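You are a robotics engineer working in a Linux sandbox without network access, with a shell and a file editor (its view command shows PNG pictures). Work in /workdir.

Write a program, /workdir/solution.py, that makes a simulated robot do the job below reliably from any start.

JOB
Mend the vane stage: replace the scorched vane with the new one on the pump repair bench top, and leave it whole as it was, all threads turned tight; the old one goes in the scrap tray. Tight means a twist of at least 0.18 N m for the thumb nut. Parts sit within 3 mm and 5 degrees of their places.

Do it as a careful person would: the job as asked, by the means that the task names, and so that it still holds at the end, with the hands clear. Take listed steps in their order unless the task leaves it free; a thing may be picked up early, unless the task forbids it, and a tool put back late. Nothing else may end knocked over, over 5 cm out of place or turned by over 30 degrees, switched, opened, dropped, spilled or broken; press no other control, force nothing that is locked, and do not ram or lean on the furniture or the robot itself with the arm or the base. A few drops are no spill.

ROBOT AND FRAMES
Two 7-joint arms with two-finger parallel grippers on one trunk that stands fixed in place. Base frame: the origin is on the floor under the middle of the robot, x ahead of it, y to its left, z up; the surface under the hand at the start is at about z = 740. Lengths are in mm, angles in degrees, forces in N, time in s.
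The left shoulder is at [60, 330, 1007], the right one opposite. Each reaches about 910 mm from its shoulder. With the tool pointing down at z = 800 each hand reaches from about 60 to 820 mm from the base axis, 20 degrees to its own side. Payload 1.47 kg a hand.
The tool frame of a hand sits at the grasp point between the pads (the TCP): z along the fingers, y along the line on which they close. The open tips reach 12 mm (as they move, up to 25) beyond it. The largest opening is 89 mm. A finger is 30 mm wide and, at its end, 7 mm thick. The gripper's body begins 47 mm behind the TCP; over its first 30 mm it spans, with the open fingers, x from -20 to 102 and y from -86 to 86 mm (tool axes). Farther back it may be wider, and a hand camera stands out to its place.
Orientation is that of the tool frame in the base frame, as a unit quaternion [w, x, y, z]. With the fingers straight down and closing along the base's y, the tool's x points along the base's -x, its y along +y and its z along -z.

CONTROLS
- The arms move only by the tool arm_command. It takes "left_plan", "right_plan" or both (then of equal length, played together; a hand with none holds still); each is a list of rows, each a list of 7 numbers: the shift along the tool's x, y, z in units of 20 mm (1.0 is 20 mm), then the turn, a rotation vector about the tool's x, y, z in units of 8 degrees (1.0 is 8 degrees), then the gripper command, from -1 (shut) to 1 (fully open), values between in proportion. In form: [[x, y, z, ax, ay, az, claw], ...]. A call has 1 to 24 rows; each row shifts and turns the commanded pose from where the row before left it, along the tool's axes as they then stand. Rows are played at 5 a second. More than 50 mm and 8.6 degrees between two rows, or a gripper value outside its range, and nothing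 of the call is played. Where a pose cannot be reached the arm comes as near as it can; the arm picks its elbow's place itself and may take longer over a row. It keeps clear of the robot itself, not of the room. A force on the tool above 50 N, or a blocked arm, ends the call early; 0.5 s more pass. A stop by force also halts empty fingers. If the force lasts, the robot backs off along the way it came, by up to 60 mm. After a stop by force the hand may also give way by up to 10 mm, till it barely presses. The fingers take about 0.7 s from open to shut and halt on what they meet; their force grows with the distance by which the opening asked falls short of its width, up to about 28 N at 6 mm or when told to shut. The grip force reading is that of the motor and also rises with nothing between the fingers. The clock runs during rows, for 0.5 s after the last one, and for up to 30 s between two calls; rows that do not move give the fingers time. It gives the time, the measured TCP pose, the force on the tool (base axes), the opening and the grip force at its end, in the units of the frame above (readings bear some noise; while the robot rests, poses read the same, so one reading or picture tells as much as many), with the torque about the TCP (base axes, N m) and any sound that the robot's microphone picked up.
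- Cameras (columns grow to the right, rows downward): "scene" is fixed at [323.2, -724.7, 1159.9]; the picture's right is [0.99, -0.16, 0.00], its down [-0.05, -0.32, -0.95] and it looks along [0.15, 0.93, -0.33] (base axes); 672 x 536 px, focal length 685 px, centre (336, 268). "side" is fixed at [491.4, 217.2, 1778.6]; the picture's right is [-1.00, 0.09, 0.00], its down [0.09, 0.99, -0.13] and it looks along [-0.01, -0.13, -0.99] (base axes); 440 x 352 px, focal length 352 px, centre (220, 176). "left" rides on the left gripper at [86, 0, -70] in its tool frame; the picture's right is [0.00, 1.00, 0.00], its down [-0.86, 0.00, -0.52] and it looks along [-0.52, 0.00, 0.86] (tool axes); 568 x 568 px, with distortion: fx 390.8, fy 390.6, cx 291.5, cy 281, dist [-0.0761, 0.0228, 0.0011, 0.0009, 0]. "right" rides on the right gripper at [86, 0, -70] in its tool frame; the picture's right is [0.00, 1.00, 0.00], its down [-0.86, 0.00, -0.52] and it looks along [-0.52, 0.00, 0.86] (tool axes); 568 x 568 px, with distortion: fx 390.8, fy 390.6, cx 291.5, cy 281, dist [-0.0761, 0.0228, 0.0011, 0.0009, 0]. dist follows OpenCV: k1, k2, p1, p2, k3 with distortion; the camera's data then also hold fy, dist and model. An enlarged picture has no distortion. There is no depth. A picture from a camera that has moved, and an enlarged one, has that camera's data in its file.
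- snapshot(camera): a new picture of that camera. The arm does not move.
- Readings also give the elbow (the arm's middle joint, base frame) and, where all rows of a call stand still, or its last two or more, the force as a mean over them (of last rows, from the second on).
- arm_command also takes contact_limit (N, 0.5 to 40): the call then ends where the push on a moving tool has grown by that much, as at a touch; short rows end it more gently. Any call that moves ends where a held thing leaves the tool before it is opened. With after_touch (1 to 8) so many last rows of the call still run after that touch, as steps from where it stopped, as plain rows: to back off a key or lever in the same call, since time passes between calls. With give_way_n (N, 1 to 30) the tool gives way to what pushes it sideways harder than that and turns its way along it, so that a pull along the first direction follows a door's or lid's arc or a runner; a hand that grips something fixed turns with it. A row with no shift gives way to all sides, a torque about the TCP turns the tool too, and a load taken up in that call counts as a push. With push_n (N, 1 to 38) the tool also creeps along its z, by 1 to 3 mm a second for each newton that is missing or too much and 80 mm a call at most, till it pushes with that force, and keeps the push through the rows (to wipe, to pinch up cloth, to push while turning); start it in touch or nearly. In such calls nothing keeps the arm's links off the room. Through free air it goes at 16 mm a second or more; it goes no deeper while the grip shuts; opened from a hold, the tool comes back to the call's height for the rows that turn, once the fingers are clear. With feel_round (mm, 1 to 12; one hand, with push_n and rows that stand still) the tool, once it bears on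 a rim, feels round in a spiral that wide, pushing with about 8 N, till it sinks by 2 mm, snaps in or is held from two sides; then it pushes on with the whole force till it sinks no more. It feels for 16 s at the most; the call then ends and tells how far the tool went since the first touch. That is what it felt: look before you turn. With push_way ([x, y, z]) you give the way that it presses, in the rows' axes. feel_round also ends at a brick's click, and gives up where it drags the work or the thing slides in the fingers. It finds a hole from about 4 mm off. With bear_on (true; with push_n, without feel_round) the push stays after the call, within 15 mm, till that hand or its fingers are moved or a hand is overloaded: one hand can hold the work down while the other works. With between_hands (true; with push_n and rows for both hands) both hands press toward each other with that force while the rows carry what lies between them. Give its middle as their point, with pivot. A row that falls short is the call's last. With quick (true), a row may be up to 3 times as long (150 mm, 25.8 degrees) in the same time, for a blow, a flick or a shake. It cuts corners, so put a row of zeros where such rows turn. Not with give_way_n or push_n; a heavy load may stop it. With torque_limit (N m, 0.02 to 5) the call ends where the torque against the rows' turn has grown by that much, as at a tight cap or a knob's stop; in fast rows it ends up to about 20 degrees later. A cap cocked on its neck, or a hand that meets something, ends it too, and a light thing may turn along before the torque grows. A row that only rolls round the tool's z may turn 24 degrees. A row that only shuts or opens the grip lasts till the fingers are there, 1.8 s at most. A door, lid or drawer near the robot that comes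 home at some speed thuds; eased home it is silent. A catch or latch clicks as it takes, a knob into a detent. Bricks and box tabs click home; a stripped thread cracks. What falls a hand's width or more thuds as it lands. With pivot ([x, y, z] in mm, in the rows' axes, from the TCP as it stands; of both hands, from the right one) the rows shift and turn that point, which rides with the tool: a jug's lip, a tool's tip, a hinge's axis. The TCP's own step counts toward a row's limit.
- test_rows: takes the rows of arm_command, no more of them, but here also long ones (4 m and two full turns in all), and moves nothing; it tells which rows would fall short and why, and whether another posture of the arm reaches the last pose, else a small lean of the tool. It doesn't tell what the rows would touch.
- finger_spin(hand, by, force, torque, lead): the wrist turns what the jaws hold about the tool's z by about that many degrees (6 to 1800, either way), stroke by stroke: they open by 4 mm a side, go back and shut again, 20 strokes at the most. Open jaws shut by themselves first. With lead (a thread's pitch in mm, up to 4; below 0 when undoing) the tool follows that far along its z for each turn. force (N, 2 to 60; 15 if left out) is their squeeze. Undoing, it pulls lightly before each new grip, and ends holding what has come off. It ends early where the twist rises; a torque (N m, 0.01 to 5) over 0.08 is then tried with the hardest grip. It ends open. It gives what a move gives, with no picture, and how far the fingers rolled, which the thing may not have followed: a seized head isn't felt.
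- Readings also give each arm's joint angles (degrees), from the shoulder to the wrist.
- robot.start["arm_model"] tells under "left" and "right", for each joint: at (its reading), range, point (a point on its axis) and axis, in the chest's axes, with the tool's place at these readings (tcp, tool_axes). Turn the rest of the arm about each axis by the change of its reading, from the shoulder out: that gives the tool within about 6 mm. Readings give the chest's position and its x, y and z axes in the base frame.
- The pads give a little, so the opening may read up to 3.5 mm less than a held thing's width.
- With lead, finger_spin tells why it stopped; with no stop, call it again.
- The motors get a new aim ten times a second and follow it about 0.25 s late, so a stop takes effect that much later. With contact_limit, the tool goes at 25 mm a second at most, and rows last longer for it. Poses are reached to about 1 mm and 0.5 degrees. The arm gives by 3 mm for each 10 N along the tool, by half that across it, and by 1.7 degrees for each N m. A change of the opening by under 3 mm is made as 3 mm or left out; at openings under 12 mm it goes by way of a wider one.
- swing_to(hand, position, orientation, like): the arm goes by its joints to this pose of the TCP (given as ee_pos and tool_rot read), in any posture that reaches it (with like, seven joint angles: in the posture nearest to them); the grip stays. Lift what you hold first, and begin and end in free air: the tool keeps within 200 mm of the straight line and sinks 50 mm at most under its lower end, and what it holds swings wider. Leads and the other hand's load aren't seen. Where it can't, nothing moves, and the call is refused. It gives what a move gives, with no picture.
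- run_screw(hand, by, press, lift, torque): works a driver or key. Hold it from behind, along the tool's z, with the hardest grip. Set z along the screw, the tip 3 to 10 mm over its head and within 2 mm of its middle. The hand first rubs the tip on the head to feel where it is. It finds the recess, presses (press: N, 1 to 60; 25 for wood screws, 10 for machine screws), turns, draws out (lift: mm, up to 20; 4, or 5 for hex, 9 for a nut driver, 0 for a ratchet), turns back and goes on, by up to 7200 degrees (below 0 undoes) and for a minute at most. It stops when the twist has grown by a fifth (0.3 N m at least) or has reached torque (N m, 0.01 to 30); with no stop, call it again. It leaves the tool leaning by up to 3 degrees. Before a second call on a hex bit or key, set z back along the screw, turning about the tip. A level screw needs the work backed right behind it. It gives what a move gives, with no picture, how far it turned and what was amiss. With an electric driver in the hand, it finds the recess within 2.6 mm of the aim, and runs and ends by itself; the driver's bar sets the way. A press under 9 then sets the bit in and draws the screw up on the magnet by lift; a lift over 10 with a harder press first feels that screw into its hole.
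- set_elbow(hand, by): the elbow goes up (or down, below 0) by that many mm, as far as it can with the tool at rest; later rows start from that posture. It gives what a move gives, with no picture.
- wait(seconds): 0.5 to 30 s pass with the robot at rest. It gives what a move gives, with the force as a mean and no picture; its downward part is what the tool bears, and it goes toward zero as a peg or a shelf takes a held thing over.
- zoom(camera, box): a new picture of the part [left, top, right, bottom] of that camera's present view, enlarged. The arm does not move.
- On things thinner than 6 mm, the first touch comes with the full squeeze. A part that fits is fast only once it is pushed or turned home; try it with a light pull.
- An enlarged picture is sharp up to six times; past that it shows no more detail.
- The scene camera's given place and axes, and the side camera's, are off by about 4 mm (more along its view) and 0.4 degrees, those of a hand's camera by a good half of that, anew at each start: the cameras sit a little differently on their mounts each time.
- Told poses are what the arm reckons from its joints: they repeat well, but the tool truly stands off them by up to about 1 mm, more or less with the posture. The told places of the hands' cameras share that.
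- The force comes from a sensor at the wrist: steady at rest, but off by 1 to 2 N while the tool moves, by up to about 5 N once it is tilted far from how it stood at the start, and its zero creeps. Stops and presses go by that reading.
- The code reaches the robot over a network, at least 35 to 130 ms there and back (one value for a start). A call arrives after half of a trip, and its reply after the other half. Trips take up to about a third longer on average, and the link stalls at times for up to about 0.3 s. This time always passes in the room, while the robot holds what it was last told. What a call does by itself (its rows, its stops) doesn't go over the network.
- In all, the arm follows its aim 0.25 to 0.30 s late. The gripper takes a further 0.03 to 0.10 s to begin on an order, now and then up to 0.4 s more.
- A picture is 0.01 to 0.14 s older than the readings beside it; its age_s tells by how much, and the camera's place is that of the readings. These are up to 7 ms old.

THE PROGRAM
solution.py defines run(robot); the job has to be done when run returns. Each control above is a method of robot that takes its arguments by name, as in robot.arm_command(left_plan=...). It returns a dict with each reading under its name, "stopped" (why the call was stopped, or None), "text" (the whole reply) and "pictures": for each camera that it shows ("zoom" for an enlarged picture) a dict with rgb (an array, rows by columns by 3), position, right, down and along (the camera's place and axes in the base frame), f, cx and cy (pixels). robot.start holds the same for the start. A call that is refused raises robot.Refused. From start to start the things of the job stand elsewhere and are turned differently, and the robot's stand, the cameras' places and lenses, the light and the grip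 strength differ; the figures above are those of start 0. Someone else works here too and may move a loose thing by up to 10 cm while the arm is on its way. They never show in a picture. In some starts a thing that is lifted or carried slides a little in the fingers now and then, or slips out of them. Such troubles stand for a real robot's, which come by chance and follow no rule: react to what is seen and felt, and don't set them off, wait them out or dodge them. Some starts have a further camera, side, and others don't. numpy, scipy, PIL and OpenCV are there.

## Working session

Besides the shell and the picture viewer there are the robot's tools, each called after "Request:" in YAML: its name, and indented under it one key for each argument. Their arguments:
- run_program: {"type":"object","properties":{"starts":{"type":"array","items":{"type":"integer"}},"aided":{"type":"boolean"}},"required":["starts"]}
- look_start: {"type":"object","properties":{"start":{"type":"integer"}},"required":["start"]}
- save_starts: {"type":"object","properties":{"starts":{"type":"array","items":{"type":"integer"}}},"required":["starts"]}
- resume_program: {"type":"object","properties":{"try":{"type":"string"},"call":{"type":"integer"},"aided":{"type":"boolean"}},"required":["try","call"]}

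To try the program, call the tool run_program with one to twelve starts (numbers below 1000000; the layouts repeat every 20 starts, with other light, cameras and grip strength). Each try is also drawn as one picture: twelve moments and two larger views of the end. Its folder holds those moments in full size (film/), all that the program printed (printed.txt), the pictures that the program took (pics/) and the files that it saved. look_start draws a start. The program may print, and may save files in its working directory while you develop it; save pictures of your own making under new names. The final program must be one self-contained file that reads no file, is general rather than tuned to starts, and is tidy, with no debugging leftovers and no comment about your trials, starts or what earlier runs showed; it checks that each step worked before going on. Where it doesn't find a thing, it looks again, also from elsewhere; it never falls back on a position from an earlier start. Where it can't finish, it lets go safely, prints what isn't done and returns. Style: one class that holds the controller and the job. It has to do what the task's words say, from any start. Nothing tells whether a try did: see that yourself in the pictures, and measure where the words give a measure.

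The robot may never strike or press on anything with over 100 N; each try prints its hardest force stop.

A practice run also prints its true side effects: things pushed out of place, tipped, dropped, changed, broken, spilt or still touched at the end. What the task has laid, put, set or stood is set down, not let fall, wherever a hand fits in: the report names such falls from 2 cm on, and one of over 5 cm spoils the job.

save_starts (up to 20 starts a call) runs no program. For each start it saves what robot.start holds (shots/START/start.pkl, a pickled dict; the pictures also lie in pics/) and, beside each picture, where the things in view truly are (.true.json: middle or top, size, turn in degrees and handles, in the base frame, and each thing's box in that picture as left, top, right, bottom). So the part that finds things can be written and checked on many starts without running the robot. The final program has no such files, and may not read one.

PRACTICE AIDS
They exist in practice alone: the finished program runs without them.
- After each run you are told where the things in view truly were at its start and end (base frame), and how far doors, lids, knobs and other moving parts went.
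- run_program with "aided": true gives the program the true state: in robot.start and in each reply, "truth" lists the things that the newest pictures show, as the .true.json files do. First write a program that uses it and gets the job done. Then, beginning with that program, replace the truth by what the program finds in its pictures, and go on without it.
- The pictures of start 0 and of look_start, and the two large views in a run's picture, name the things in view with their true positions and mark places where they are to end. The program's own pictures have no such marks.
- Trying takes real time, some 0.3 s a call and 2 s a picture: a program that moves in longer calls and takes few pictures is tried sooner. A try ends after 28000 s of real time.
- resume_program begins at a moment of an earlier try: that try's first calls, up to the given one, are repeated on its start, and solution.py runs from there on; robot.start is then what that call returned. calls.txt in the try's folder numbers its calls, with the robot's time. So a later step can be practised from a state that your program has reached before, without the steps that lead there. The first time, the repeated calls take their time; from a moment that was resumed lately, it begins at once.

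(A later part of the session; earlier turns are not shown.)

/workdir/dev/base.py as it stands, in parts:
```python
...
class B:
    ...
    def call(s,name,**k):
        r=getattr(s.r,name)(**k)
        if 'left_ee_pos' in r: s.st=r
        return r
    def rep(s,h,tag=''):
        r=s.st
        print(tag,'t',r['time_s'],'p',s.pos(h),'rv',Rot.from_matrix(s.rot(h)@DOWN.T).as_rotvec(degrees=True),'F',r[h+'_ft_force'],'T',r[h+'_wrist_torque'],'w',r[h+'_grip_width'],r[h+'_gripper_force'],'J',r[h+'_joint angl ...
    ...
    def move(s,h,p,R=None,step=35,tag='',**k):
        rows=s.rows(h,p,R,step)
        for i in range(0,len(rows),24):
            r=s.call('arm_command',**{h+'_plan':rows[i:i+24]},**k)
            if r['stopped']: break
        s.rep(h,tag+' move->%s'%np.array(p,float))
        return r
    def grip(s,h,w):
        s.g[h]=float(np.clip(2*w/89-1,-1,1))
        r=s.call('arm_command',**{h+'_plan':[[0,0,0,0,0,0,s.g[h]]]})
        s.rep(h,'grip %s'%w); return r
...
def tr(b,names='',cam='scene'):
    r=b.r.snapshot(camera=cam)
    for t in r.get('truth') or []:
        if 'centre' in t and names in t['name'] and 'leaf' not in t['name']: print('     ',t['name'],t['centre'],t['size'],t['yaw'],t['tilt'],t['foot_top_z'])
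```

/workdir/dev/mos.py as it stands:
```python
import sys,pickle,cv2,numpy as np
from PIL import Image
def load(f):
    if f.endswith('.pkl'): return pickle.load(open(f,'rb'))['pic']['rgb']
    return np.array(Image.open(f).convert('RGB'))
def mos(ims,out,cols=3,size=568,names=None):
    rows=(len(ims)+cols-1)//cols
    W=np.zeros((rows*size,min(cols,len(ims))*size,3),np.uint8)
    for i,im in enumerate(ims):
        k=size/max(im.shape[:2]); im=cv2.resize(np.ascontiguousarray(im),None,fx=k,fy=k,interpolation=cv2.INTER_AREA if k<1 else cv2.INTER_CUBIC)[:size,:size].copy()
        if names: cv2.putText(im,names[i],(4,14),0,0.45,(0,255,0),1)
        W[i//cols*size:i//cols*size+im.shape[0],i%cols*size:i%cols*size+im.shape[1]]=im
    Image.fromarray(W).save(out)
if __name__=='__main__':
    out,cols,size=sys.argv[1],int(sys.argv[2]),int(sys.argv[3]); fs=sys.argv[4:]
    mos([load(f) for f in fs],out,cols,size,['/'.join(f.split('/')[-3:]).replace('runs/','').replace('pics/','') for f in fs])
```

View /workdir/v.png

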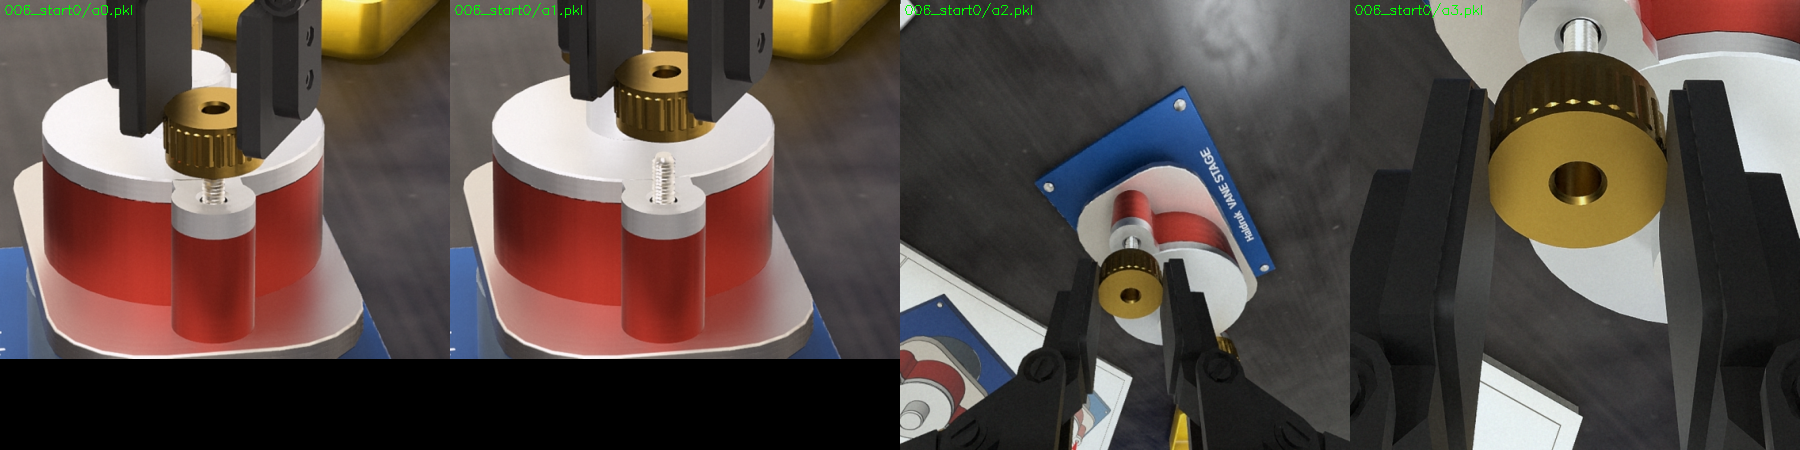

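```bash
cd /workdir; sed -n '42,60p' runs/006_start0/calls.txt; cat >> dev/base.py <<'E'
def roll(b,h,deg,dz=0,step=20,**k):
    n=int(np.ceil(abs(deg)/step))
    r=b.call('arm_command',**{h+'_plan':[[0,0,dz/n/20,0,0,deg/n/8,b.g[h]]]*n},**k); b.rep(h,'roll %s %s'%(deg,dz)); return r
E
cat > dev/e1.py <<'E'
def run(robot):
    b=B(robot);h='right'
    b.rep(h,'start')
    b.move(h,[446,0,856])
    roll(b,h,150)
    b.grip(h,0)
    for i in range(10):
        roll(b,h,-30,-30/360); tr(b,'nut')
        if i%2==1:
            r=roll(b,h,0.01,-1.5); tr(b,'nut')
            r=roll(b,h,0.01,1.5)
E
cat dev/base.py dev/e1.py > solution.py
```

```text
42 85.0 s zoom
43 85.1 s snapshot
44 109.5 s finger_spin
45 109.6 s snapshot
46 142.3 s finger_spin
47 142.4 s snapshot
48 175.1 s finger_spin
49 175.2 s snapshot
50 199.6 s finger_spin
51 199.7 s snapshot
52 232.4 s finger_spin
53 232.5 s snapshot
54 265.1 s finger_spin
55 265.2 s snapshot
56 291.5 s finger_spin
57 291.6 s snapshot
58 325.6 s finger_spin
59 325.7 s snapshot
60 360.4 s finger_spin
```

Request:
resume_program:
  try: "006_start0"
  call: 55
  aided: true

```text
start 0: the program ran to its end; ended at 290 s after 38 calls; force stops 0; side effects: vp nut1 is still touched; picture: runs/007_start0/film.png
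truly, at the start (base frame, mm): vane middle [506.0, -200.0, 758.0], turned -90.0 degrees; stator ring middle [446.0, 50.0, 801.0], turned -90.0 degrees; end cover middle [446.0, 50.0, 828.0], turned -90.0 degrees; thumb nut middle [446.0, 100.0, 830.0], turned -90.0 degrees; thumb nut middle [446.0, 0.0, 830.0], turned -90.0 degrees; scrap top [547.0, 359.0, 744.0], turned -123.0 degrees; vane stage leaflet middle [719.0, 28.0, 873.0], turned -77.0 degrees; scrap tray middle [547.0, 359.0, 752.0], turned -123.0 degrees
truly, at the end (base frame, mm): vane middle [506.0, -200.0, 758.0], turned -90.0 degrees; stator ring middle [446.0, 50.0, 801.0], turned -90.0 degrees; end cover middle [446.0, 50.0, 828.0], turned -90.0 degrees; thumb nut middle [446.0, 100.0, 830.0], turned -90.0 degrees; thumb nut middle [446.0, 0.0, 836.0], turned -151.0 degrees; scrap top [547.0, 359.0, 744.0], turned -123.0 degrees; vane stage leaflet middle [719.0, 28.0, 873.0], turned -77.0 degrees; scrap tray middle [547.0, 359.0, 752.0], turned -123.0 degrees
.0, 16.8, 29.8, 117.7, -10.4, 47.5, -72.3] stop None
roll -30 -0.08333333333333333 t 282.9 p [446.1  -0.  856.5] rv [  0.81   0.35 -29.91] F [-0.2, 0.0, 0.3] T [-0.01, -0.01, 0.01] w 25.2 27.4 J [7.9, 17.6, 34.2, 117.6, -12.3, 47.9, -101.0] stop None
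      thumb nut [446.0, 100.0, 830.0] [26.0, 25.0, 14.0] -90.0 0 [823.0, 837.0]
      thumb nut [446.0, 0.0, 836.0] [26.0, 25.0, 14.0] 119.0 1 [829.0, 844.0]
roll -30 -0.08333333333333333 t 284.0 p [445.9   0.1 856.4] rv [ 0.8  -0.11 -0.11] F [0.1, -0.1, -0.4] T [0.01, 0.05, 0.01] w 25.2 27.9 J [3.7, 18.5, 38.8, 117.6, -14.8, 48.1, -129.1] stop None
      thumb nut [446.0, 100.0, 830.0] [26.0, 25.0, 14.0] -90.0 0 [823.0, 837.0]
      thumb nut [446.0, 0.0, 836.0] [26.0, 25.0, 14.0] 149.0 1 [829.0, 843.0]
roll 0.01 -1.5 t 285.0 p [446.1   0.1 857.3] rv [ 0.8  -0.11  0.  ] F [0.1, -0.1, -0.6] T [0.02, 0.01, 0.01] w 25.2 28.1 J [3.7, 18.4, 38.8, 117.6, -14.7, 48.2, -129.2] stop None
      thumb nut [446.0, 100.0, 830.0] [26.0, 25.0, 14.0] -90.0 0 [823.0, 837.0]
      thumb nut [446.0, 0.0, 837.0] [26.0, 25.0, 14.0] 149.0 1 [830.0, 844.0]
roll 0.01 1.5 t 285.9 p [446.2  -0.  856.6] rv [ 0.8  -0.11  0.  ] F [-0.3, -0.2, 0.2] T [-0.01, 0.01, 0.01] w 25.2 28.2 J [3.7, 18.5, 38.8, 117.6, -14.8, 48.1, -129.1] stop None
roll -30 -0.08333333333333333 t 286.9 p [446.3  -0.2 856.6] rv [ 0.7  -0.12 29.8 ] F [0.2, 0.4, 0.1] T [-0.04, 0.04, 0.0] w 25.2 28.1 J [-0.8, 20.0, 43.7, 117.3, -17.4, 48.9, -157.1] stop None
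      thumb nut [446.0, 100.0, 830.0] [26.0, 25.0, 14.0] -90.0 0 [823.0, 837.0]
      thumb nut [446.0, 0.0, 836.0] [26.0, 25.0, 14.0] 179.0 1 [829.0, 843.0]
roll -30 -0.08333333333333333 t 288.1 p [446.4  -0.3 856.5] rv [ 0.48 -0.36 60.  ] F [-1.3, 0.1, 1.2] T [0.02, 0.09, 0.01] w 25.2 28.0 J [-18.6, 31.5, 65.2, 115.9, -34.9, 54.8, -175.5] stop None
      thumb nut [446.0, 100.0, 830.0] [26.0, 25.0, 14.0] -90.0 0 [823.0, 837.0]
      thumb nut [446.0, 0.0, 836.0] [26.0, 25.0, 14.0] -151.0 1 [829.0, 843.0]
roll 0.01 -1.5 t 289.0 p [446.4  -0.3 857.5] rv [ 0.48 -0.36 59.9 ] F [0.0, 0.5, -0.6] T [-0.06, 0.03, 0.01] w 25.2 28.1 J [-19.7, 32.7, 66.8, 115.7, -36.4, 55.7, -174.3] stop None
      thumb nut [446.0, 100.0, 830.0] [26.0, 25.0, 14.0] -90.0 0 [823.0, 837.0]
      thumb nut [446.0, 0.0, 837.0] [26.0, 25.0, 14.0] -151.0 0 [830.0, 844.0]
roll 0.01 1.5 t 290.0 p [446.3  -0.4 856.4] rv [ 0.48 -0.36 59.9 ] F [0.0, 0.2, 0.1] T [-0.04, 0.04, 0.0] w 25.2 27.6 J [-20.5, 33.9, 68.0, 115.6, -37.9, 56.3, -173.3] stop None
```

```bash
cd /workdir; R=$(ls -d runs/* | tail -1); grep -v '^snap\|446.0, 100.0' $R/printed.txt | sed 's/ J \[.*\] stop/ stop/' | cut -c1-330
```

```text
start t 265.2 p [445.8   0.1 857.7] rv [  0.64   0.64 -90.16] F [-0.2, 0.1, -0.1] T [-0.01, -0.03, 0.01] w 38.0 0.1 stop None
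 move->[446.   0. 856.] t 266.1 p [446.1   0.  856. ] rv [  0.64   0.64 -90.16] F [-0.6, 0.4, -0.3] T [-0.05, -0.08, 0.01] w 38.0 0.0 stop None
roll 150 0 t 268.3 p [446.5  -0.1 856.4] rv [  0.42  -0.97 119.9 ] F [0.1, 0.2, -0.2] T [-0.02, 0.02, 0.01] w 38.0 0.2 stop None
grip 0 t 269.6 p [446.1  -0.2 856.4] rv [  0.55  -0.83 120.1 ] F [-1.2, -0.5, 0.1] T [-0.04, 0.03, 0.01] w 25.2 27.9 stop None
roll -30 -0.08333333333333333 t 270.6 p [446.    0.2 856.4] rv [  0.    -0.93 150.2 ] F [-0.4, -0.1, 0.5] T [0.0, 0.0, 0.01] w 25.2 27.9 stop None
      thumb nut [446.0, 1.0, 836.0] [26.0, 25.0, 14.0] -60.0 1 [829.0, 843.0]
roll -30 -0.08333333333333333 t 271.7 p [446.    0.1 856.5] rv [  -0.36    0.9  -179.88] F [0.0, 0.1, 0.0] T [-0.01, 0.02, 0.01] w 25.2 27.7 stop None
      thumb nut [446.0, 0.0, 836.0] [26.0, 25.0, 14.0] -30.0 1 [829.0, 843.0]
roll 0.01 -1.5 t 272.7 p [445.9  -0.1 857.1] rv [  0.36  -0.9  179.88] F [0.2, 0.0, -0.6] T [0.0, 0.04, 0.01] w 25.2 28.3 stop None
      thumb nut [446.0, 0.0, 837.0] [26.0, 25.0, 14.0] -31.0 1 [830.0, 844.0]
roll 0.01 1.5 t 273.6 p [446.2   0.1 856.4] rv [  0.18  -0.9  179.88] F [0.1, 0.0, 0.4] T [0.01, 0.02, 0.0] w 25.2 28.1 stop None
roll -30 -0.08333333333333333 t 274.7 p [445.9  -0.1 856.5] rv [   0.47    0.93 -150.09] F [0.2, -0.5, -0.2] T [0.06, 0.03, 0.01] w 25.2 27.8 stop None
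      thumb nut [446.0, 0.0, 836.0] [26.0, 25.0, 14.0] -1.0 1 [829.0, 843.0]
roll -30 -0.08333333333333333 t 275.9 p [446.4  -0.1 856.5] rv [   0.28    0.69 -119.74] F [0.0, 0.4, 0.1] T [-0.05, 0.01, 0.01] w 25.2 27.8 stop None
      thumb nut [446.0, 0.0, 836.0] [26.0, 25.0, 14.0] 30.0 1 [829.0, 844.0]
roll 0.01 -1.5 t 276.8 p [446.2   0.  857.2] rv [   0.28    0.55 -120.  ] F [-0.2, -0.1, -0.4] T [0.01, -0.03, 0.01] w 25.2 27.3 stop None
      thumb nut [446.0, 0.0, 837.0] [26.0, 25.0, 14.0] 30.0 1 [830.0, 844.0]
roll 0.01 1.5 t 277.8 p [446.4   0.1 856.7] rv [   0.28    0.55 -120.  ] F [-0.2, 0.5, 0.6] T [-0.05, 0.01, 0.01] w 25.2 27.8 stop None
roll -30 -0.08333333333333333 t 278.8 p [446.4   0.  856.7] rv [  0.38   0.51 -89.92] F [-0.1, -0.3, 0.3] T [0.05, 0.03, 0.01] w 25.2 27.6 stop None
      thumb nut [446.0, 0.0, 836.0] [26.0, 25.0, 14.0] 59.0 1 [829.0, 843.0]
roll -30 -0.08333333333333333 t 279.9 p [446.    0.3 856.8] rv [  0.72   0.36 -59.74] F [0.3, 0.0, 0.1] T [-0.04, 0.03, 0.01] w 25.2 27.5 stop None
      thumb nut [446.0, 0.0, 836.0] [26.0, 25.0, 14.0] 90.0 1 [829.0, 844.0]
roll 0.01 -1.5 t 280.9 p [446.1  -0.5 857.3] rv [  0.72   0.36 -60.  ] F [0.1, 0.0, -0.3] T [0.02, 0.03, 0.01] w 25.2 27.8 stop None
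      thumb nut [446.0, 0.0, 837.0] [26.0, 25.0, 14.0] 89.0 1 [830.0, 844.0]
roll 0.01 1.5 t 281.9 p [446.1  -0.1 856.5] rv [  0.72   0.36 -60.  ] F [-0.2, 0.3, 0.3] T [-0.02, 0.01, 0.01] w 25.2 28.1 stop None
roll -30 -0.08333333333333333 t 282.9 p [446.1  -0.  856.5] rv [  0.81   0.35 -29.91] F [-0.2, 0.0, 0.3] T [-0.01, -0.01, 0.01] w 25.2 27.4 stop None
      thumb nut [446.0, 0.0, 836.0] [26.0, 25.0, 14.0] 119.0 1 [829.0, 844.0]
roll -30 -0.08333333333333333 t 284.0 p [445.9   0.1 856.4] rv [ 0.8  -0.11 -0.11] F [0.1, -0.1, -0.4] T [0.01, 0.05, 0.01] w 25.2 27.9 stop None
      thumb nut [446.0, 0.0, 836.0] [26.0, 25.0, 14.0] 149.0 1 [829.0, 843.0]
roll 0.01 -1.5 t 285.0 p [446.1   0.1 857.3] rv [ 0.8  -0.11  0.  ] F [0.1, -0.1, -0.6] T [0.02, 0.01, 0.01] w 25.2 28.1 stop None
      thumb nut [446.0, 0.0, 837.0] [26.0, 25.0, 14.0] 149.0 1 [830.0, 844.0]
roll 0.01 1.5 t 285.9 p [446.2  -0.  856.6] rv [ 0.8  -0.11  0.  ] F [-0.3, -0.2, 0.2] T [-0.01, 0.01, 0.01] w 25.2 28.2 stop None
roll -30 -0.08333333333333333 t 286.9 p [446.3  -0.2 856.6] rv [ 0.7  -0.12 29.8 ] F [0.2, 0.4, 0.1] T [-0.04, 0.04, 0.0] w 25.2 28.1 stop None
      thumb nut [446.0, 0.0, 836.0] [26.0, 25.0, 14.0] 179.0 1 [829.0, 843.0]
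roll -30 -0.08333333333333333 t 288.1 p [446.4  -0.3 856.5] rv [ 0.48 -0.36 60.  ] F [-1.3, 0.1, 1.2] T [0.02, 0.09, 0.01] w 25.2 28.0 stop None
      thumb nut [446.0, 0.0, 836.0] [26.0, 25.0, 14.0] -151.0 1 [829.0, 843.0]
roll 0.01 -1.5 t 289.0 p [446.4  -0.3 857.5] rv [ 0.48 -0.36 59.9 ] F [0.0, 0.5, -0.6] T [-0.06, 0.03, 0.01] w 25.2 28.1 stop None
      thumb nut [446.0, 0.0, 837.0] [26.0, 25.0, 14.0] -151.0 0 [830.0, 844.0]
roll 0.01 1.5 t 290.0 p [446.3  -0.4 856.4] rv [ 0.48 -0.36 59.9 ] F [0.0, 0.2, 0.1] T [-0.04, 0.04, 0.0] w 25.2 27.6 stop None
```

```bash
cd /workdir; cat > dev/base.py <<'E'
import numpy as np, cv2, pickle
from scipy.spatial.transform import Rotation as Rot
np.set_printoptions(precision=2,suppress=True,linewidth=160)
DOWN=np.diag([-1.,1.,-1.])
def Rz(a): return Rot.from_euler('z',a,degrees=True).as_matrix()
def Ry(a): return Rot.from_euler('y',a,degrees=True).as_matrix()
def Rx(a): return Rot.from_euler('x',a,degrees=True).as_matrix()
def D(y): return Rz(y)@DOWN
def extra(r): return [l for l in r['text'].split('\n') if not l.startswith(('left','right','chest','time'))]
class B:
    def __init__(s,robot):
        s.r=robot; s.st=robot.start
        s.g={h:(2*s.st[h+'_grip_width']/89-1) for h in('left','right')}
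        for h in s.g:
            if s.g[h]>0.95: s.g[h]=1.
            if s.st[h+'_gripper_force']>8: s.g[h]=-1.
        s.cp={h:s.pos(h) for h in s.g}; s.cR={h:s.rot(h) for h in s.g}
    def pos(s,h): return np.array(s.st[h+'_ee_pos'],float)
    def rot(s,h):
        q=s.st[h+'_tool_rot']; return Rot.from_quat([q[1],q[2],q[3],q[0]]).as_matrix()
    def call(s,name,**k):
        r=getattr(s.r,name)(**k)
        if 'left_ee_pos' in r: s.st=r
        return r
    def rep(s,h,tag=''):
        r=s.st;R=s.rot(h)
        print(tag,'t',r['time_s'],'p',s.pos(h),'yaw %.1f'%np.degrees(np.arctan2(-R[0,1],R[1,1])),'tilt',np.degrees(R[:2,2]),'F',r[h+'_ft_force'],'T',r[h+'_wrist_torque'],'w',r[h+'_grip_width'],r[h+'_gripper_force'],'J',r[h+'_joint angles'],'stop',(r['stopped'] or '')[:70],[e for e in extra(r) if not e.startswith('stopped')] or '')
    def rows(s,h,p,R,step=35,astep=8):
        p0=s.cp[h]; R0=s.cR[h]
        if R is None: R=R0
        p=np.array(p,float)
        rv=Rot.from_matrix(R0.T@R).as_rotvec(degrees=True)
        n=int(max(1,np.ceil(np.linalg.norm(p-p0)/step),np.ceil(np.linalg.norm(rv)/astep)))
        out=[];Rc=R0
        dR=Rot.from_rotvec(rv/n,degrees=True).as_matrix()
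        for i in range(n):
            out.append([*(Rc.T@(p-p0)/n/20),*(rv/n/8),s.g[h]]);Rc=Rc@dR
        s.cp[h]=p;s.cR[h]=R
        return [[float(v) for v in r] for r in out]
    def play(s,h,rows,**k):
        for i in range(0,len(rows),24):
            r=s.call('arm_command',**{h+'_plan':rows[i:i+24]},**k)
            if r['stopped']: break
        if r['stopped'] or 'push_n' in k or 'give_way_n' in k: s.cp[h]=s.pos(h);s.cR[h]=s.rot(h)
        return r
    def move(s,h,p,R=None,step=35,tag='',q=False,**k):
        r=s.play(h,s.rows(h,p,R,step),**k)
        if not q: s.rep(h,tag+' move->%s'%np.array(p,float))
        return r
    def fine(s,h,tol=0.4,n=4):
        p,R=s.cp[h],s.cR[h]
        for i in range(n):
            if np.linalg.norm(p-s.pos(h))<tol and Rot.from_matrix(R.T@s.rot(h)).magnitude()<0.005: break
            s.cp[h]=s.pos(h);s.cR[h]=s.rot(h)
            s.move(h,p,R,q=True)
        s.rep(h,'fine%d'%i)
    def grip(s,h,w):
        s.g[h]=float(np.clip(2*w/89-1,-1,1))
        r=s.call('arm_command',**{h+'_plan':[[0,0,0,0,0,0,s.g[h]]]})
        s.rep(h,'grip %s'%w); return r
    def snap(s,c,name=None,box=None):
        if box is None: r=s.r.snapshot(camera=c); p=r['pictures'][c]
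        else: r=s.r.zoom(camera=c,box=list(box)); p=r['pictures']['zoom']
        if name:
            pickle.dump(dict(pic=p,st={k:v for k,v in s.st.items() if k!='pictures'},truth=r.get('truth')),open(name+'.pkl','wb'))
        return p
def tr(b,names='',cam='scene'):
    r=b.r.snapshot(camera=cam)
    for t in r.get('truth') or []:
        if 'centre' in t and names in t['name'] and 'leaf' not in t['name']: print('     TRUE',t['name'],t['centre'],t['size'],t['yaw'],t['tilt'],t['foot_top_z'])
def roll(b,h,deg,dz=0,step=23,**k):
    n=int(np.ceil(abs(deg)/step))
    b.cp[h]=b.cp[h]+b.cR[h][:,2]*dz; b.cR[h]=b.cR[h]@Rz(deg)
    r=b.play(h,[[0,0,dz/n/20,0,0,deg/n/8,b.g[h]]]*n,**k); b.rep(h,'roll %s %.2f'%(deg,dz)); return r
E
cat > dev/e1.py <<'E'
def undo(b,h,xy,dst):
    b.grip(h,38)
    b.move(h,[*xy,890],D(-90));roll(b,h,150)
    b.move(h,[*xy,851]);b.fine(h)
    for i in range(10):
        b.grip(h,0)
        roll(b,h,-230,-230/360)
        if i<9:
            b.grip(h,34); roll(b,h,230)
    b.move(h,b.cp[h]+[0,0,20],step=3,contact_limit=8)
    tr(b,'nut')
    b.move(h,[*dst,880],D(0))
    b.move(h,[*dst,775])
    b.move(h,[*dst,760],step=2,contact_limit=3)
    b.grip(h,40)
    b.move(h,[*dst,890])
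def run(robot):
    b=B(robot);h='right'
    b.move('left',[300,400,1050],DOWN)
    undo(b,h,(446,0),(330,-60))
    undo(b,h,(446,100),(330,10))
    b.grip(h,45)
    b.move(h,[446,50,890],D(-90));b.move(h,[446,50,851]);b.fine(h)
    b.grip(h,0)
    b.move(h,[446,50,880],step=3,contact_limit=10)
    b.snap(h,'a0')
    b.move(h,[380,-170,880])
    b.move(h,[380,-170,785])
    b.move(h,[380,-170,760],step=2,contact_limit=3)
    b.grip(h,60)
    b.move(h,[380,-170,890])
    b.snap(h,'a1')
    b.grip(h,89)
    b.move(h,[446+60,50,870],D(0))
    b.snap(h,'a2',[190,0,390,200])
    b.move(h,[446+20,50,870],D(0))
    b.snap(h,'a3',[170,130,410,370])
    b.move(h,[446,50,900],D(-90))
    b.snap(h,'a4',[170,170,410,410])
    b.snap('scene','a5',[285,290,385,390])
    tr(b)
E
cat dev/base.py dev/e1.py > solution.py
```

```text
(no output)
```

Request:
run_program:
  starts: [0]
  aided: true

```text
start 0: the program ran to its end; ended at 217 s after 127 calls; force stops 0; side effects: none; picture: runs/008_start0/film.png
truly, at the start (base frame, mm): vane middle [506.0, -200.0, 758.0], turned -90.0 degrees; stator ring middle [446.0, 50.0, 801.0], turned -90.0 degrees; end cover middle [446.0, 50.0, 828.0], turned -90.0 degrees; thumb nut middle [446.0, 100.0, 830.0], turned -90.0 degrees; thumb nut middle [446.0, 0.0, 830.0], turned -90.0 degrees; scrap top [547.0, 359.0, 744.0], turned -123.0 degrees; vane stage leaflet middle [719.0, 28.0, 873.0], turned -77.0 degrees; scrap tray middle [547.0, 359.0, 752.0], turned -123.0 degrees
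truly, at the end (base frame, mm): vane middle [506.0, -200.0, 758.0], turned -90.0 degrees; vane middle [446.0, 71.0, 800.0], turned -90.0 degrees; stator ring middle [446.0, 50.0, 801.0], turned -90.0 degrees; end cover middle [381.0, -170.0, 752.0], turned -90.0 degrees; thumb nut middle [330.0, 10.0, 747.0], turned 56.0 degrees; thumb nut middle [330.0, -61.0, 747.0], turned 46.0 degrees; scorched vane middle [446.0, 29.0, 800.0], turned -90.0 degrees; scrap top [547.0, 359.0, 744.0], turned -123.0 degrees; vane stage leaflet middle [719.0, 28.0, 873.0], turned -77.0 degrees; scrap tray middle [547.0, 359.0, 752.0], turned -123.0 degrees
, 0.0] w 26.0 27.9 J [18.9, 21.2, 28.7, 107.2, -12.4, 54.8, -36.9] stop  
 move->[ 380. -170.  880.] t 201.9 p [ 379.  -170.   879.8] yaw -90.0 tilt [-0.16 -0.16] F [0.1, 0.4, -1.3] T [-0.05, 0.01, 0.0] w 26.0 27.5 J [5.9, -15.3, 20.8, 147.2, 7.1, 47.4, -68.8] stop  
 move->[ 380. -170.  785.] t 203.2 p [ 379.3 -170.3  784.5] yaw -90.2 tilt [-0.16 -0.16] F [0.4, 0.2, -1.4] T [-0.02, 0.08, 0.01] w 26.0 27.7 J [4.4, 0.5, 22.1, 152.0, -0.7, 27.7, -62.8] stop  
 move->[ 380. -170.  760.] t 205.4 p [ 380.7 -170.1  775.1] yaw -90.0 tilt [ 0.   -0.16] F [-0.2, 0.3, 0.3] T [-0.06, -0.02, 0.01] w 26.0 28.1 J [4.4, 2.7, 21.8, 152.0, -2.7, 25.7, -61.4] stop stopped in row 8 (right hand): the force on the tool changed by as muc 
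grip 60 t 206.6 p [ 379.8 -169.8  775.2] yaw -90.0 tilt [ 0.   -0.16] F [-0.1, 0.1, -0.1] T [-0.01, 0.01, 0.01] w 60.0 0.0 J [4.4, 2.5, 21.9, 152.1, -2.6, 25.6, -61.3] stop  
 move->[ 380. -170.  890.] t 208.0 p [ 378.6 -169.9  889.6] yaw -90.0 tilt [ 0.08 -0.24] F [0.2, -0.1, -0.1] T [0.01, 0.05, 0.01] w 60.0 0.0 J [6.3, -16.6, 20.2, 146.7, 7.3, 49.2, -69.0] stop  
grip 89 t 209.4 p [ 378.9 -169.9  889.5] yaw -90.0 tilt [ 0.   -0.16] F [0.0, 0.1, -0.3] T [-0.01, 0.01, 0.01] w 88.8 0.0 J [6.3, -16.5, 20.2, 146.6, 7.2, 49.3, -69.0] stop  
 move->[506.  50. 870.] t 212.4 p [505.5  49.8 870.2] yaw 0.2 tilt [-0.11 -0.  ] F [0.2, -0.1, 0.1] T [0.01, 0.03, 0.01] w 88.8 0.1 J [16.8, 30.6, 28.6, 95.8, -16.6, 58.0, -129.2] stop  
 move->[466.  50. 870.] t 213.5 p [464.8  49.6 870.3] yaw -0.0 tilt [0.11 0.  ] F [0.3, 0.3, -0.2] T [-0.03, 0.06, 0.01] w 88.8 0.1 J [16.4, 24.8, 30.4, 104.5, -15.2, 54.6, -126.7] stop  
 move->[446.  50. 900.] t 216.7 p [444.6  49.9 900.6] yaw -90.2 tilt [0.08 0.08] F [0.1, 0.3, -0.3] T [-0.04, 0.03, 0.01] w 88.8 0.1 J [27.6, 17.9, 18.9, 106.5, -6.8, 56.6, -40.5] stop  
     TRUE vane [506.0, -200.0, 758.0] [18.0, 6.0, 29.0] -90.0 0 [744.0, 773.0]
     TRUE vane [446.0, 71.0, 800.0] [18.0, 6.0, 29.0] -90.0 0 [786.0, 815.0]
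     TRUE stator ring [446.0, 50.0, 801.0] [122.0, 78.0, 30.0] -90.0 0 [786.0, 816.0]
     TRUE end cover [381.0, -170.0, 752.0] [122.0, 78.0, 24.0] -90.0 0 [740.0, 764.0]
     TRUE thumb nut [330.0, 10.0, 747.0] [26.0, 25.0, 14.0] 56.0 0 [740.0, 754.0]
     TRUE thumb nut [330.0, -61.0, 747.0] [26.0, 25.0, 14.0] 46.0 0 [740.0, 754.0]
     TRUE scorched vane [446.0, 29.0, 800.0] [18.0, 6.0, 29.0] -90.0 0 [786.0, 815.0]
     TRUE scrap tray [547.0, 359.0, 752.0] [130.0, 100.0, 25.0] -123.0 0 [740.0, 765.0]
```

```bash
cd /workdir; R=$(ls -d runs/* | tail -1); cat $R/printed.txt | sed 's/ J \[.*\] stop/ stop/' | cut -c1-230 | awk 'NR<14 || (NR>42 && NR<56) || NR>98';  python3 dev/mos.py v.png 3 560 $R/a?.pkl
```

```text
 move->[ 300.  400. 1050.] t 2.2 p [ 299.7  400.1 1049.3] yaw -0.0 tilt [0. 0.] F [-0.2, -0.2, 0.7] T [0.03, -0.04, 0.0] w 88.8 0.1 stop  
grip 38 t 3.4 p [ 384.6  -73.1 1083.8] yaw -0.0 tilt [0. 0.] F [0.0, 0.2, -0.2] T [-0.04, 0.0, 0.0] w 38.0 0.0 stop  
 move->[446.   0. 890.] t 6.5 p [446.4  -0.5 890.4] yaw -89.9 tilt [-0.24 -0.08] F [-0.1, 0.3, 0.0] T [-0.05, -0.01, 0.0] w 38.0 0.0 stop  
roll 150 0.00 t 8.5 p [445.4  -0.6 890.4] yaw 119.8 tilt [-0.2   0.11] F [-0.5, -0.2, -0.3] T [0.01, -0.06, 0.0] w 38.0 0.0 stop  
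 move->[446.   0. 851.] t 9.5 p [446.3  -0.3 851.6] yaw 120.1 tilt [-0.2   0.11] F [0.3, 0.1, 0.4] T [-0.01, 0.04, 0.01] w 38.0 0.0 stop  
fine3 t 12.8 p [445.4  -0.4 850.7] yaw 120.1 tilt [0.47 0.13] F [0.0, 0.1, 0.1] T [-0.02, 0.0, 0.01] w 38.0 0.0 stop  
grip 0 t 13.9 p [445.9   0.  851. ] yaw 120.1 tilt [ 0.34 -0.33] F [2.1, 1.1, 0.1] T [-0.02, 0.08, -0.01] w 25.2 27.6 stop  
roll -230 -0.64 t 16.5 p [445.8  -0.  851.4] yaw -9.9 tilt [0.01 0.11] F [0.0, -0.5, 0.2] T [-0.01, 0.06, 0.02] w 24.8 27.5 stop  
grip 34 t 17.5 p [445.8  -0.  851.3] yaw -9.9 tilt [0.01 0.11] F [0.3, -0.1, -0.2] T [0.01, 0.05, 0.0] w 34.0 0.0 stop  
roll 230 0.00 t 20.2 p [446.   -0.4 851.8] yaw 120.0 tilt [0.06 0.1 ] F [0.1, 0.1, -0.4] T [-0.01, 0.03, -0.01] w 34.0 0.0 stop  
grip 0 t 21.2 p [446.    0.1 851.9] yaw 120.2 tilt [-0.06 -0.1 ] F [0.8, 0.7, -0.2] T [-0.04, 0.08, -0.01] w 26.0 27.6 stop  
roll -230 -0.64 t 23.8 p [445.8   0.3 852.7] yaw -10.0 tilt [ 0.23 -0.02] F [-0.3, -0.4, 0.8] T [-0.05, 0.06, 0.02] w 26.0 27.8 stop  
grip 34 t 24.9 p [445.8   0.3 852.7] yaw -10.0 tilt [ 0.23 -0.02] F [0.2, 0.0, -0.2] T [-0.01, 0.04, 0.0] w 34.0 0.1 stop  
grip 0 t 83.0 p [445.7   0.3 859.9] yaw 119.9 tilt [ 0. -0.] F [1.9, 0.6, -0.5] T [0.07, 0.03, 0.0] w 26.0 27.9 stop  
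roll -230 -0.64 t 85.6 p [445.9  -0.2 860.3] yaw -9.8 tilt [ 0.33 -0.14] F [0.7, -0.2, -0.2] T [0.03, 0.04, 0.0] w 26.0 28.0 stop  
 move->[446.     0.   877.39] t 87.7 p [445.6   0.3 881.3] yaw -9.9 tilt [ 0.33 -0.14] F [0.0, -0.3, -0.8] T [0.04, 0.0, 0.0] w 26.0 28.0 stop  
     TRUE thumb nut [446.0, 100.0, 830.0] [26.0, 25.0, 14.0] -90.0 0 [823.0, 837.0]
     TRUE thumb nut [445.0, 0.0, 857.0] [26.0, 25.0, 14.0] 42.0 0 [850.0, 864.0]
 move->[330. -60. 880.] t 89.2 p [329.8 -60.3 882.7] yaw 0.2 tilt [ 0.11 -0.11] F [0.3, 0.4, -0.6] T [-0.05, 0.05, 0.0] w 26.0 28.3 stop  
 move->[330. -60. 775.] t 90.4 p [329.4 -60.2 779.2] yaw 0.2 tilt [ 0.11 -0.11] F [0.3, -0.3, -0.8] T [0.05, 0.05, 0.01] w 25.6 27.2 stop  
 move->[330. -60. 760.] t 92.1 p [330.3 -60.5 771.2] yaw 0.2 tilt [ 0.11 -0.11] F [0.4, -0.4, -0.6] T [0.07, 0.03, 0.01] w 25.6 28.3 stop stopped in row 6 (right hand): the force on the tool changed by as muc 
grip 40 t 93.2 p [330.3 -60.5 771.1] yaw 0.2 tilt [ 0.11 -0.11] F [0.3, -0.7, -0.6] T [0.1, 0.06, 0.01] w 40.0 0.1 stop  
 move->[330. -60. 890.] t 94.7 p [329.4 -60.  890.3] yaw 0.2 tilt [0.23 0.  ] F [-0.1, -0.4, -0.6] T [0.06, -0.01, 0.0] w 40.0 0.1 stop  
grip 38 t 96.0 p [329.5 -60.1 889.9] yaw 0.2 tilt [ 0.11 -0.11] F [-0.2, -0.5, -0.5] T [0.08, -0.02, 0.01] w 36.8 0.0 stop  
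 move->[446. 100. 890.] t 99.2 p [445.7  99.9 889.6] yaw -90.0 tilt [-0.16  0.  ] F [-0.3, 0.0, 0.0] T [0.01, -0.05, 0.01] w 36.8 0.1 stop  
roll 150 0.00 t 101.3 p [445.1 100.  889.9] yaw 119.7 tilt [ 0.1  -0.06] F [0.5, 0.0, -1.0] T [0.02, 0.09, 0.01] w 36.8 0.1 stop  
 move->[330.  10. 880.] t 182.9 p [329.8   9.6 883.5] yaw -0.1 tilt [ 0.11 -0.23] F [0.1, 0.1, -0.6] T [-0.01, 0.02, 0.01] w 26.0 28.5 stop  
 move->[330.  10. 775.] t 184.2 p [329.3  10.  778.8] yaw -0.1 tilt [0.   0.11] F [0.0, 0.3, -0.9] T [-0.04, 0.02, 0.0] w 26.0 27.9 stop  
 move->[330.  10. 760.] t 186.0 p [329.3   9.7 771. ] yaw -0.1 tilt [0.   0.11] F [0.2, 0.0, -0.1] T [0.0, 0.03, 0.01] w 26.0 27.8 stop stopped in row 6 (right hand): the force on the tool changed by as muc 
grip 40 t 187.0 p [329.5  10.7 771.2] yaw -0.1 tilt [0.   0.11] F [0.4, 0.4, -0.2] T [-0.06, 0.06, 0.01] w 40.0 0.1 stop  
 move->[330.  10. 890.] t 188.4 p [329.7  10.  889.7] yaw -0.1 tilt [0.   0.11] F [0.6, -0.2, -0.5] T [0.02, 0.11, 0.0] w 40.0 0.1 stop  
grip 45 t 189.5 p [329.9  10.5 890.2] yaw -0.1 tilt [0.   0.11] F [-0.2, 0.2, 0.0] T [-0.03, -0.02, 0.0] w 45.2 0.1 stop  
 move->[446.  50. 890.] t 192.5 p [446.5  50.6 890.1] yaw -89.9 tilt [-0.08 -0.08] F [-0.3, 0.5, 0.1] T [-0.07, -0.04, 0.01] w 45.2 0.1 stop  
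 move->[446.  50. 851.] t 193.5 p [446.4  50.7 851. ] yaw -90.0 tilt [-0.16 -0.16] F [-0.1, -0.1, 0.0] T [0.02, -0.02, 0.0] w 45.2 0.1 stop  
fine3 t 196.0 p [446.2  49.9 851.2] yaw -90.0 tilt [ 0.   -0.16] F [0.1, 0.2, 0.1] T [-0.03, 0.02, 0.0] w 45.2 0.1 stop  
grip 0 t 197.0 p [445.4  50.3 850.9] yaw -90.0 tilt [ 0.08 -0.24] F [0.2, 0.4, 0.1] T [0.0, -0.08, 0.01] w 26.0 28.0 stop  
 move->[446.  50. 880.] t 199.7 p [445.2  50.6 880.1] yaw -90.0 tilt [-0.16 -0.16] F [0.0, 0.1, -1.4] T [-0.02, 0.0, 0.0] w 26.0 27.9 stop  
 move->[ 380. -170.  880.] t 201.9 p [ 379.  -170.   879.8] yaw -90.0 tilt [-0.16 -0.16] F [0.1, 0.4, -1.3] T [-0.05, 0.01, 0.0] w 26.0 27.5 stop  
 move->[ 380. -170.  785.] t 203.2 p [ 379.3 -170.3  784.5] yaw -90.2 tilt [-0.16 -0.16] F [0.4, 0.2, -1.4] T [-0.02, 0.08, 0.01] w 26.0 27.7 stop  
 move->[ 380. -170.  760.] t 205.4 p [ 380.7 -170.1  775.1] yaw -90.0 tilt [ 0.   -0.16] F [-0.2, 0.3, 0.3] T [-0.06, -0.02, 0.01] w 26.0 28.1 stop stopped in row 8 (right hand): the force on the tool changed by as muc 
grip 60 t 206.6 p [ 379.8 -169.8  775.2] yaw -90.0 tilt [ 0.   -0.16] F [-0.1, 0.1, -0.1] T [-0.01, 0.01, 0.01] w 60.0 0.0 stop  
 move->[ 380. -170.  890.] t 208.0 p [ 378.6 -169.9  889.6] yaw -90.0 tilt [ 0.08 -0.24] F [0.2, -0.1, -0.1] T [0.01, 0.05, 0.01] w 60.0 0.0 stop  
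grip 89 t 209.4 p [ 378.9 -169.9  889.5] yaw -90.0 tilt [ 0.   -0.16] F [0.0, 0.1, -0.3] T [-0.01, 0.01, 0.01] w 88.8 0.0 stop  
 move->[506.  50. 870.] t 212.4 p [505.5  49.8 870.2] yaw 0.2 tilt [-0.11 -0.  ] F [0.2, -0.1, 0.1] T [0.01, 0.03, 0.01] w 88.8 0.1 stop  
 move->[466.  50. 870.] t 213.5 p [464.8  49.6 870.3] yaw -0.0 tilt [0.11 0.  ] F [0.3, 0.3, -0.2] T [-0.03, 0.06, 0.01] w 88.8 0.1 stop  
 move->[446.  50. 900.] t 216.7 p [444.6  49.9 900.6] yaw -90.2 tilt [0.08 0.08] F [0.1, 0.3, -0.3] T [-0.04, 0.03, 0.01] w 88.8 0.1 stop  
     TRUE vane [506.0, -200.0, 758.0] [18.0, 6.0, 29.0] -90.0 0 [744.0, 773.0]
     TRUE vane [446.0, 71.0, 800.0] [18.0, 6.0, 29.0] -90.0 0 [786.0, 815.0]
     TRUE stator ring [446.0, 50.0, 801.0] [122.0, 78.0, 30.0] -90.0 0 [786.0, 816.0]
     TRUE end cover [381.0, -170.0, 752.0] [122.0, 78.0, 24.0] -90.0 0 [740.0, 764.0]
     TRUE thumb nut [330.0, 10.0, 747.0] [26.0, 25.0, 14.0] 56.0 0 [740.0, 754.0]
     TRUE thumb nut [330.0, -61.0, 747.0] [26.0, 25.0, 14.0] 46.0 0 [740.0, 754.0]
     TRUE scorched vane [446.0, 29.0, 800.0] [18.0, 6.0, 29.0] -90.0 0 [786.0, 815.0]
     TRUE scrap tray [547.0, 359.0, 752.0] [130.0, 100.0, 25.0] -123.0 0 [740.0, 765.0]
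```

View /workdir/v.png

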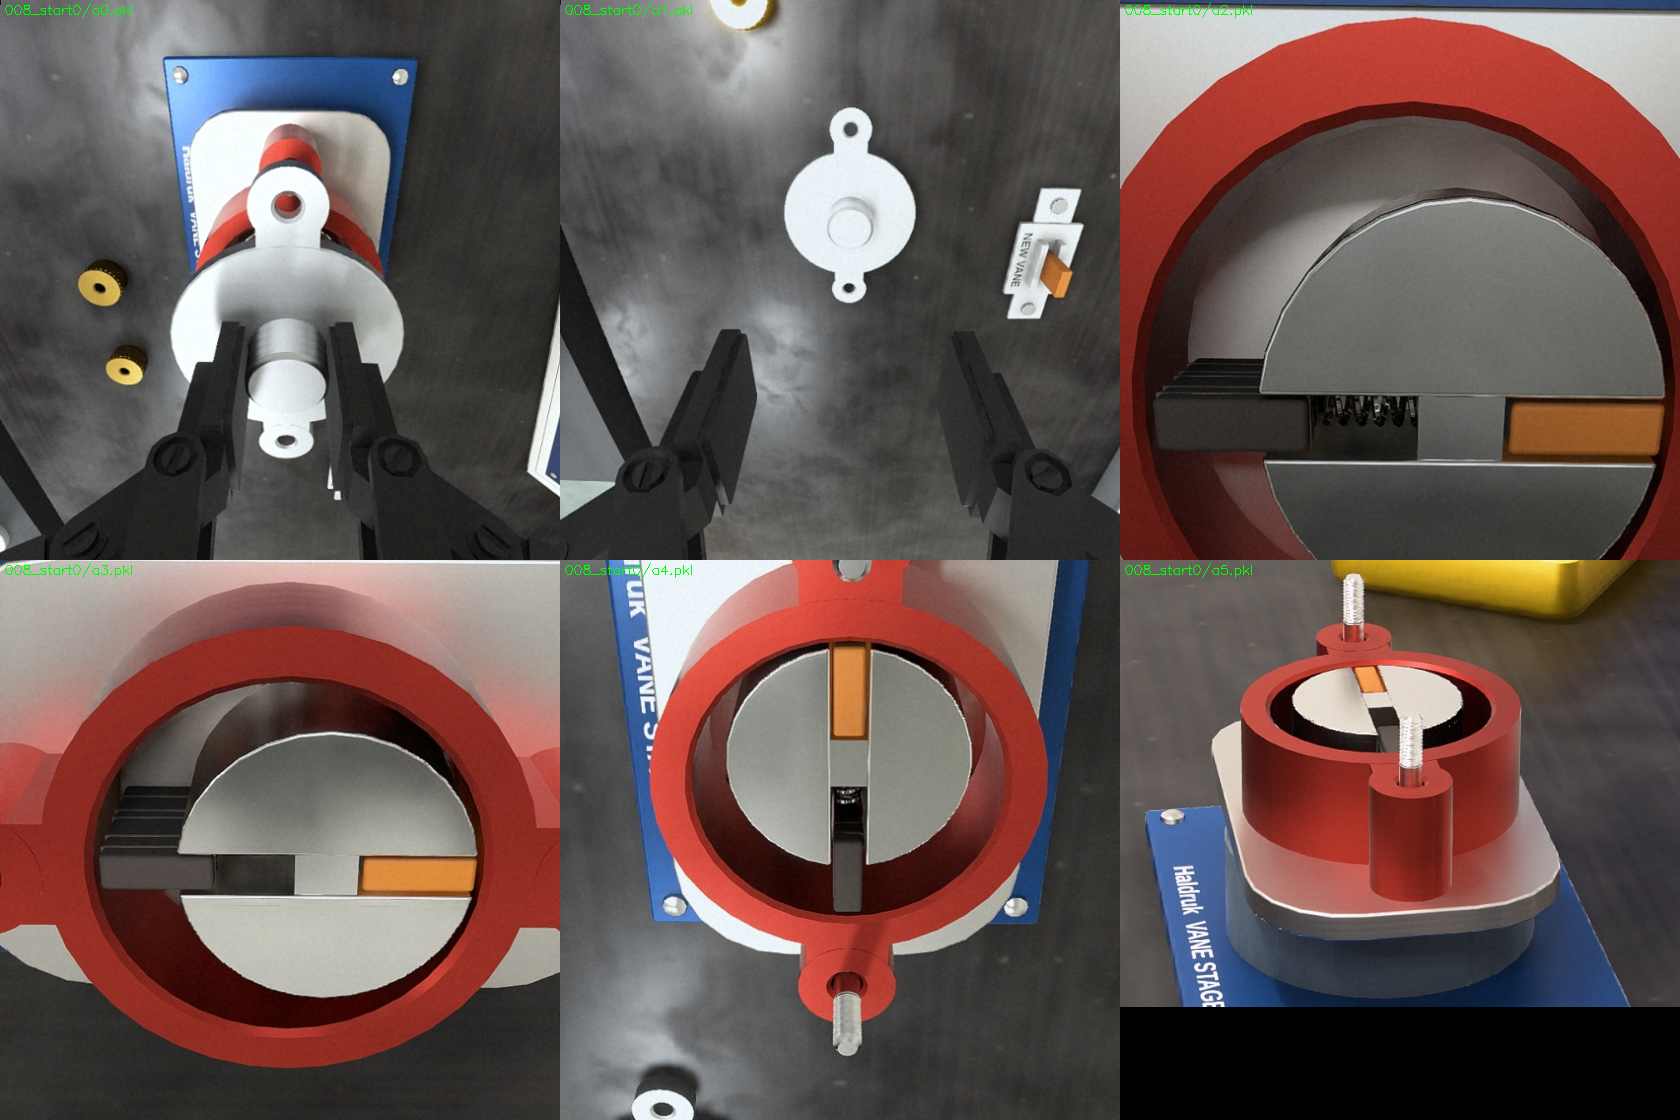

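```bash
cd /workdir; tail -3 runs/008_start0/calls.txt; cat > dev/e1.py <<'E'
def run(robot):
    b=B(robot);h='right'
    b.move(h,[446,50,850],D(-90));b.fine(h)
    b.move(h,[446,50,812],step=5,contact_limit=6);b.fine(h)
    b.grip(h,0)
    b.move(h,[446,50,870],step=3,contact_limit=10)
    b.snap(h,'a0')
    b.move(h,[290,-190,875])
    b.move(h,[290,-190,780])
    b.move(h,[290,-190,755],step=2,contact_limit=3)
    b.grip(h,89)
    b.move(h,[290,-190,890])
    b.move(h,[446+60,50,870],D(0))
    b.snap(h,'a2',[170,0,410,240])
    b.move(h,[446,50,860],D(0))
    b.snap(h,'a3',[130,130,450,450])
    b.move(h,[446,30,880],D(-90))
    b.snap(h,'a4',[170,170,410,410])
    b.snap('scene','a5',[285,290,385,390])
    tr(b)
    b.move(h,[446,30,880],D(-180));b.move(h,[446,30,880],D(90))
    b.snap(h,'a6',[170,170,410,410])
    b.move(h,[446,30,880],D(-180));b.move(h,[446,30,880],D(-90))
E
cat dev/base.py dev/e1.py > solution.py
```

```text
125 216.8 s zoom
126 216.9 s zoom
127 217.0 s snapshot
```

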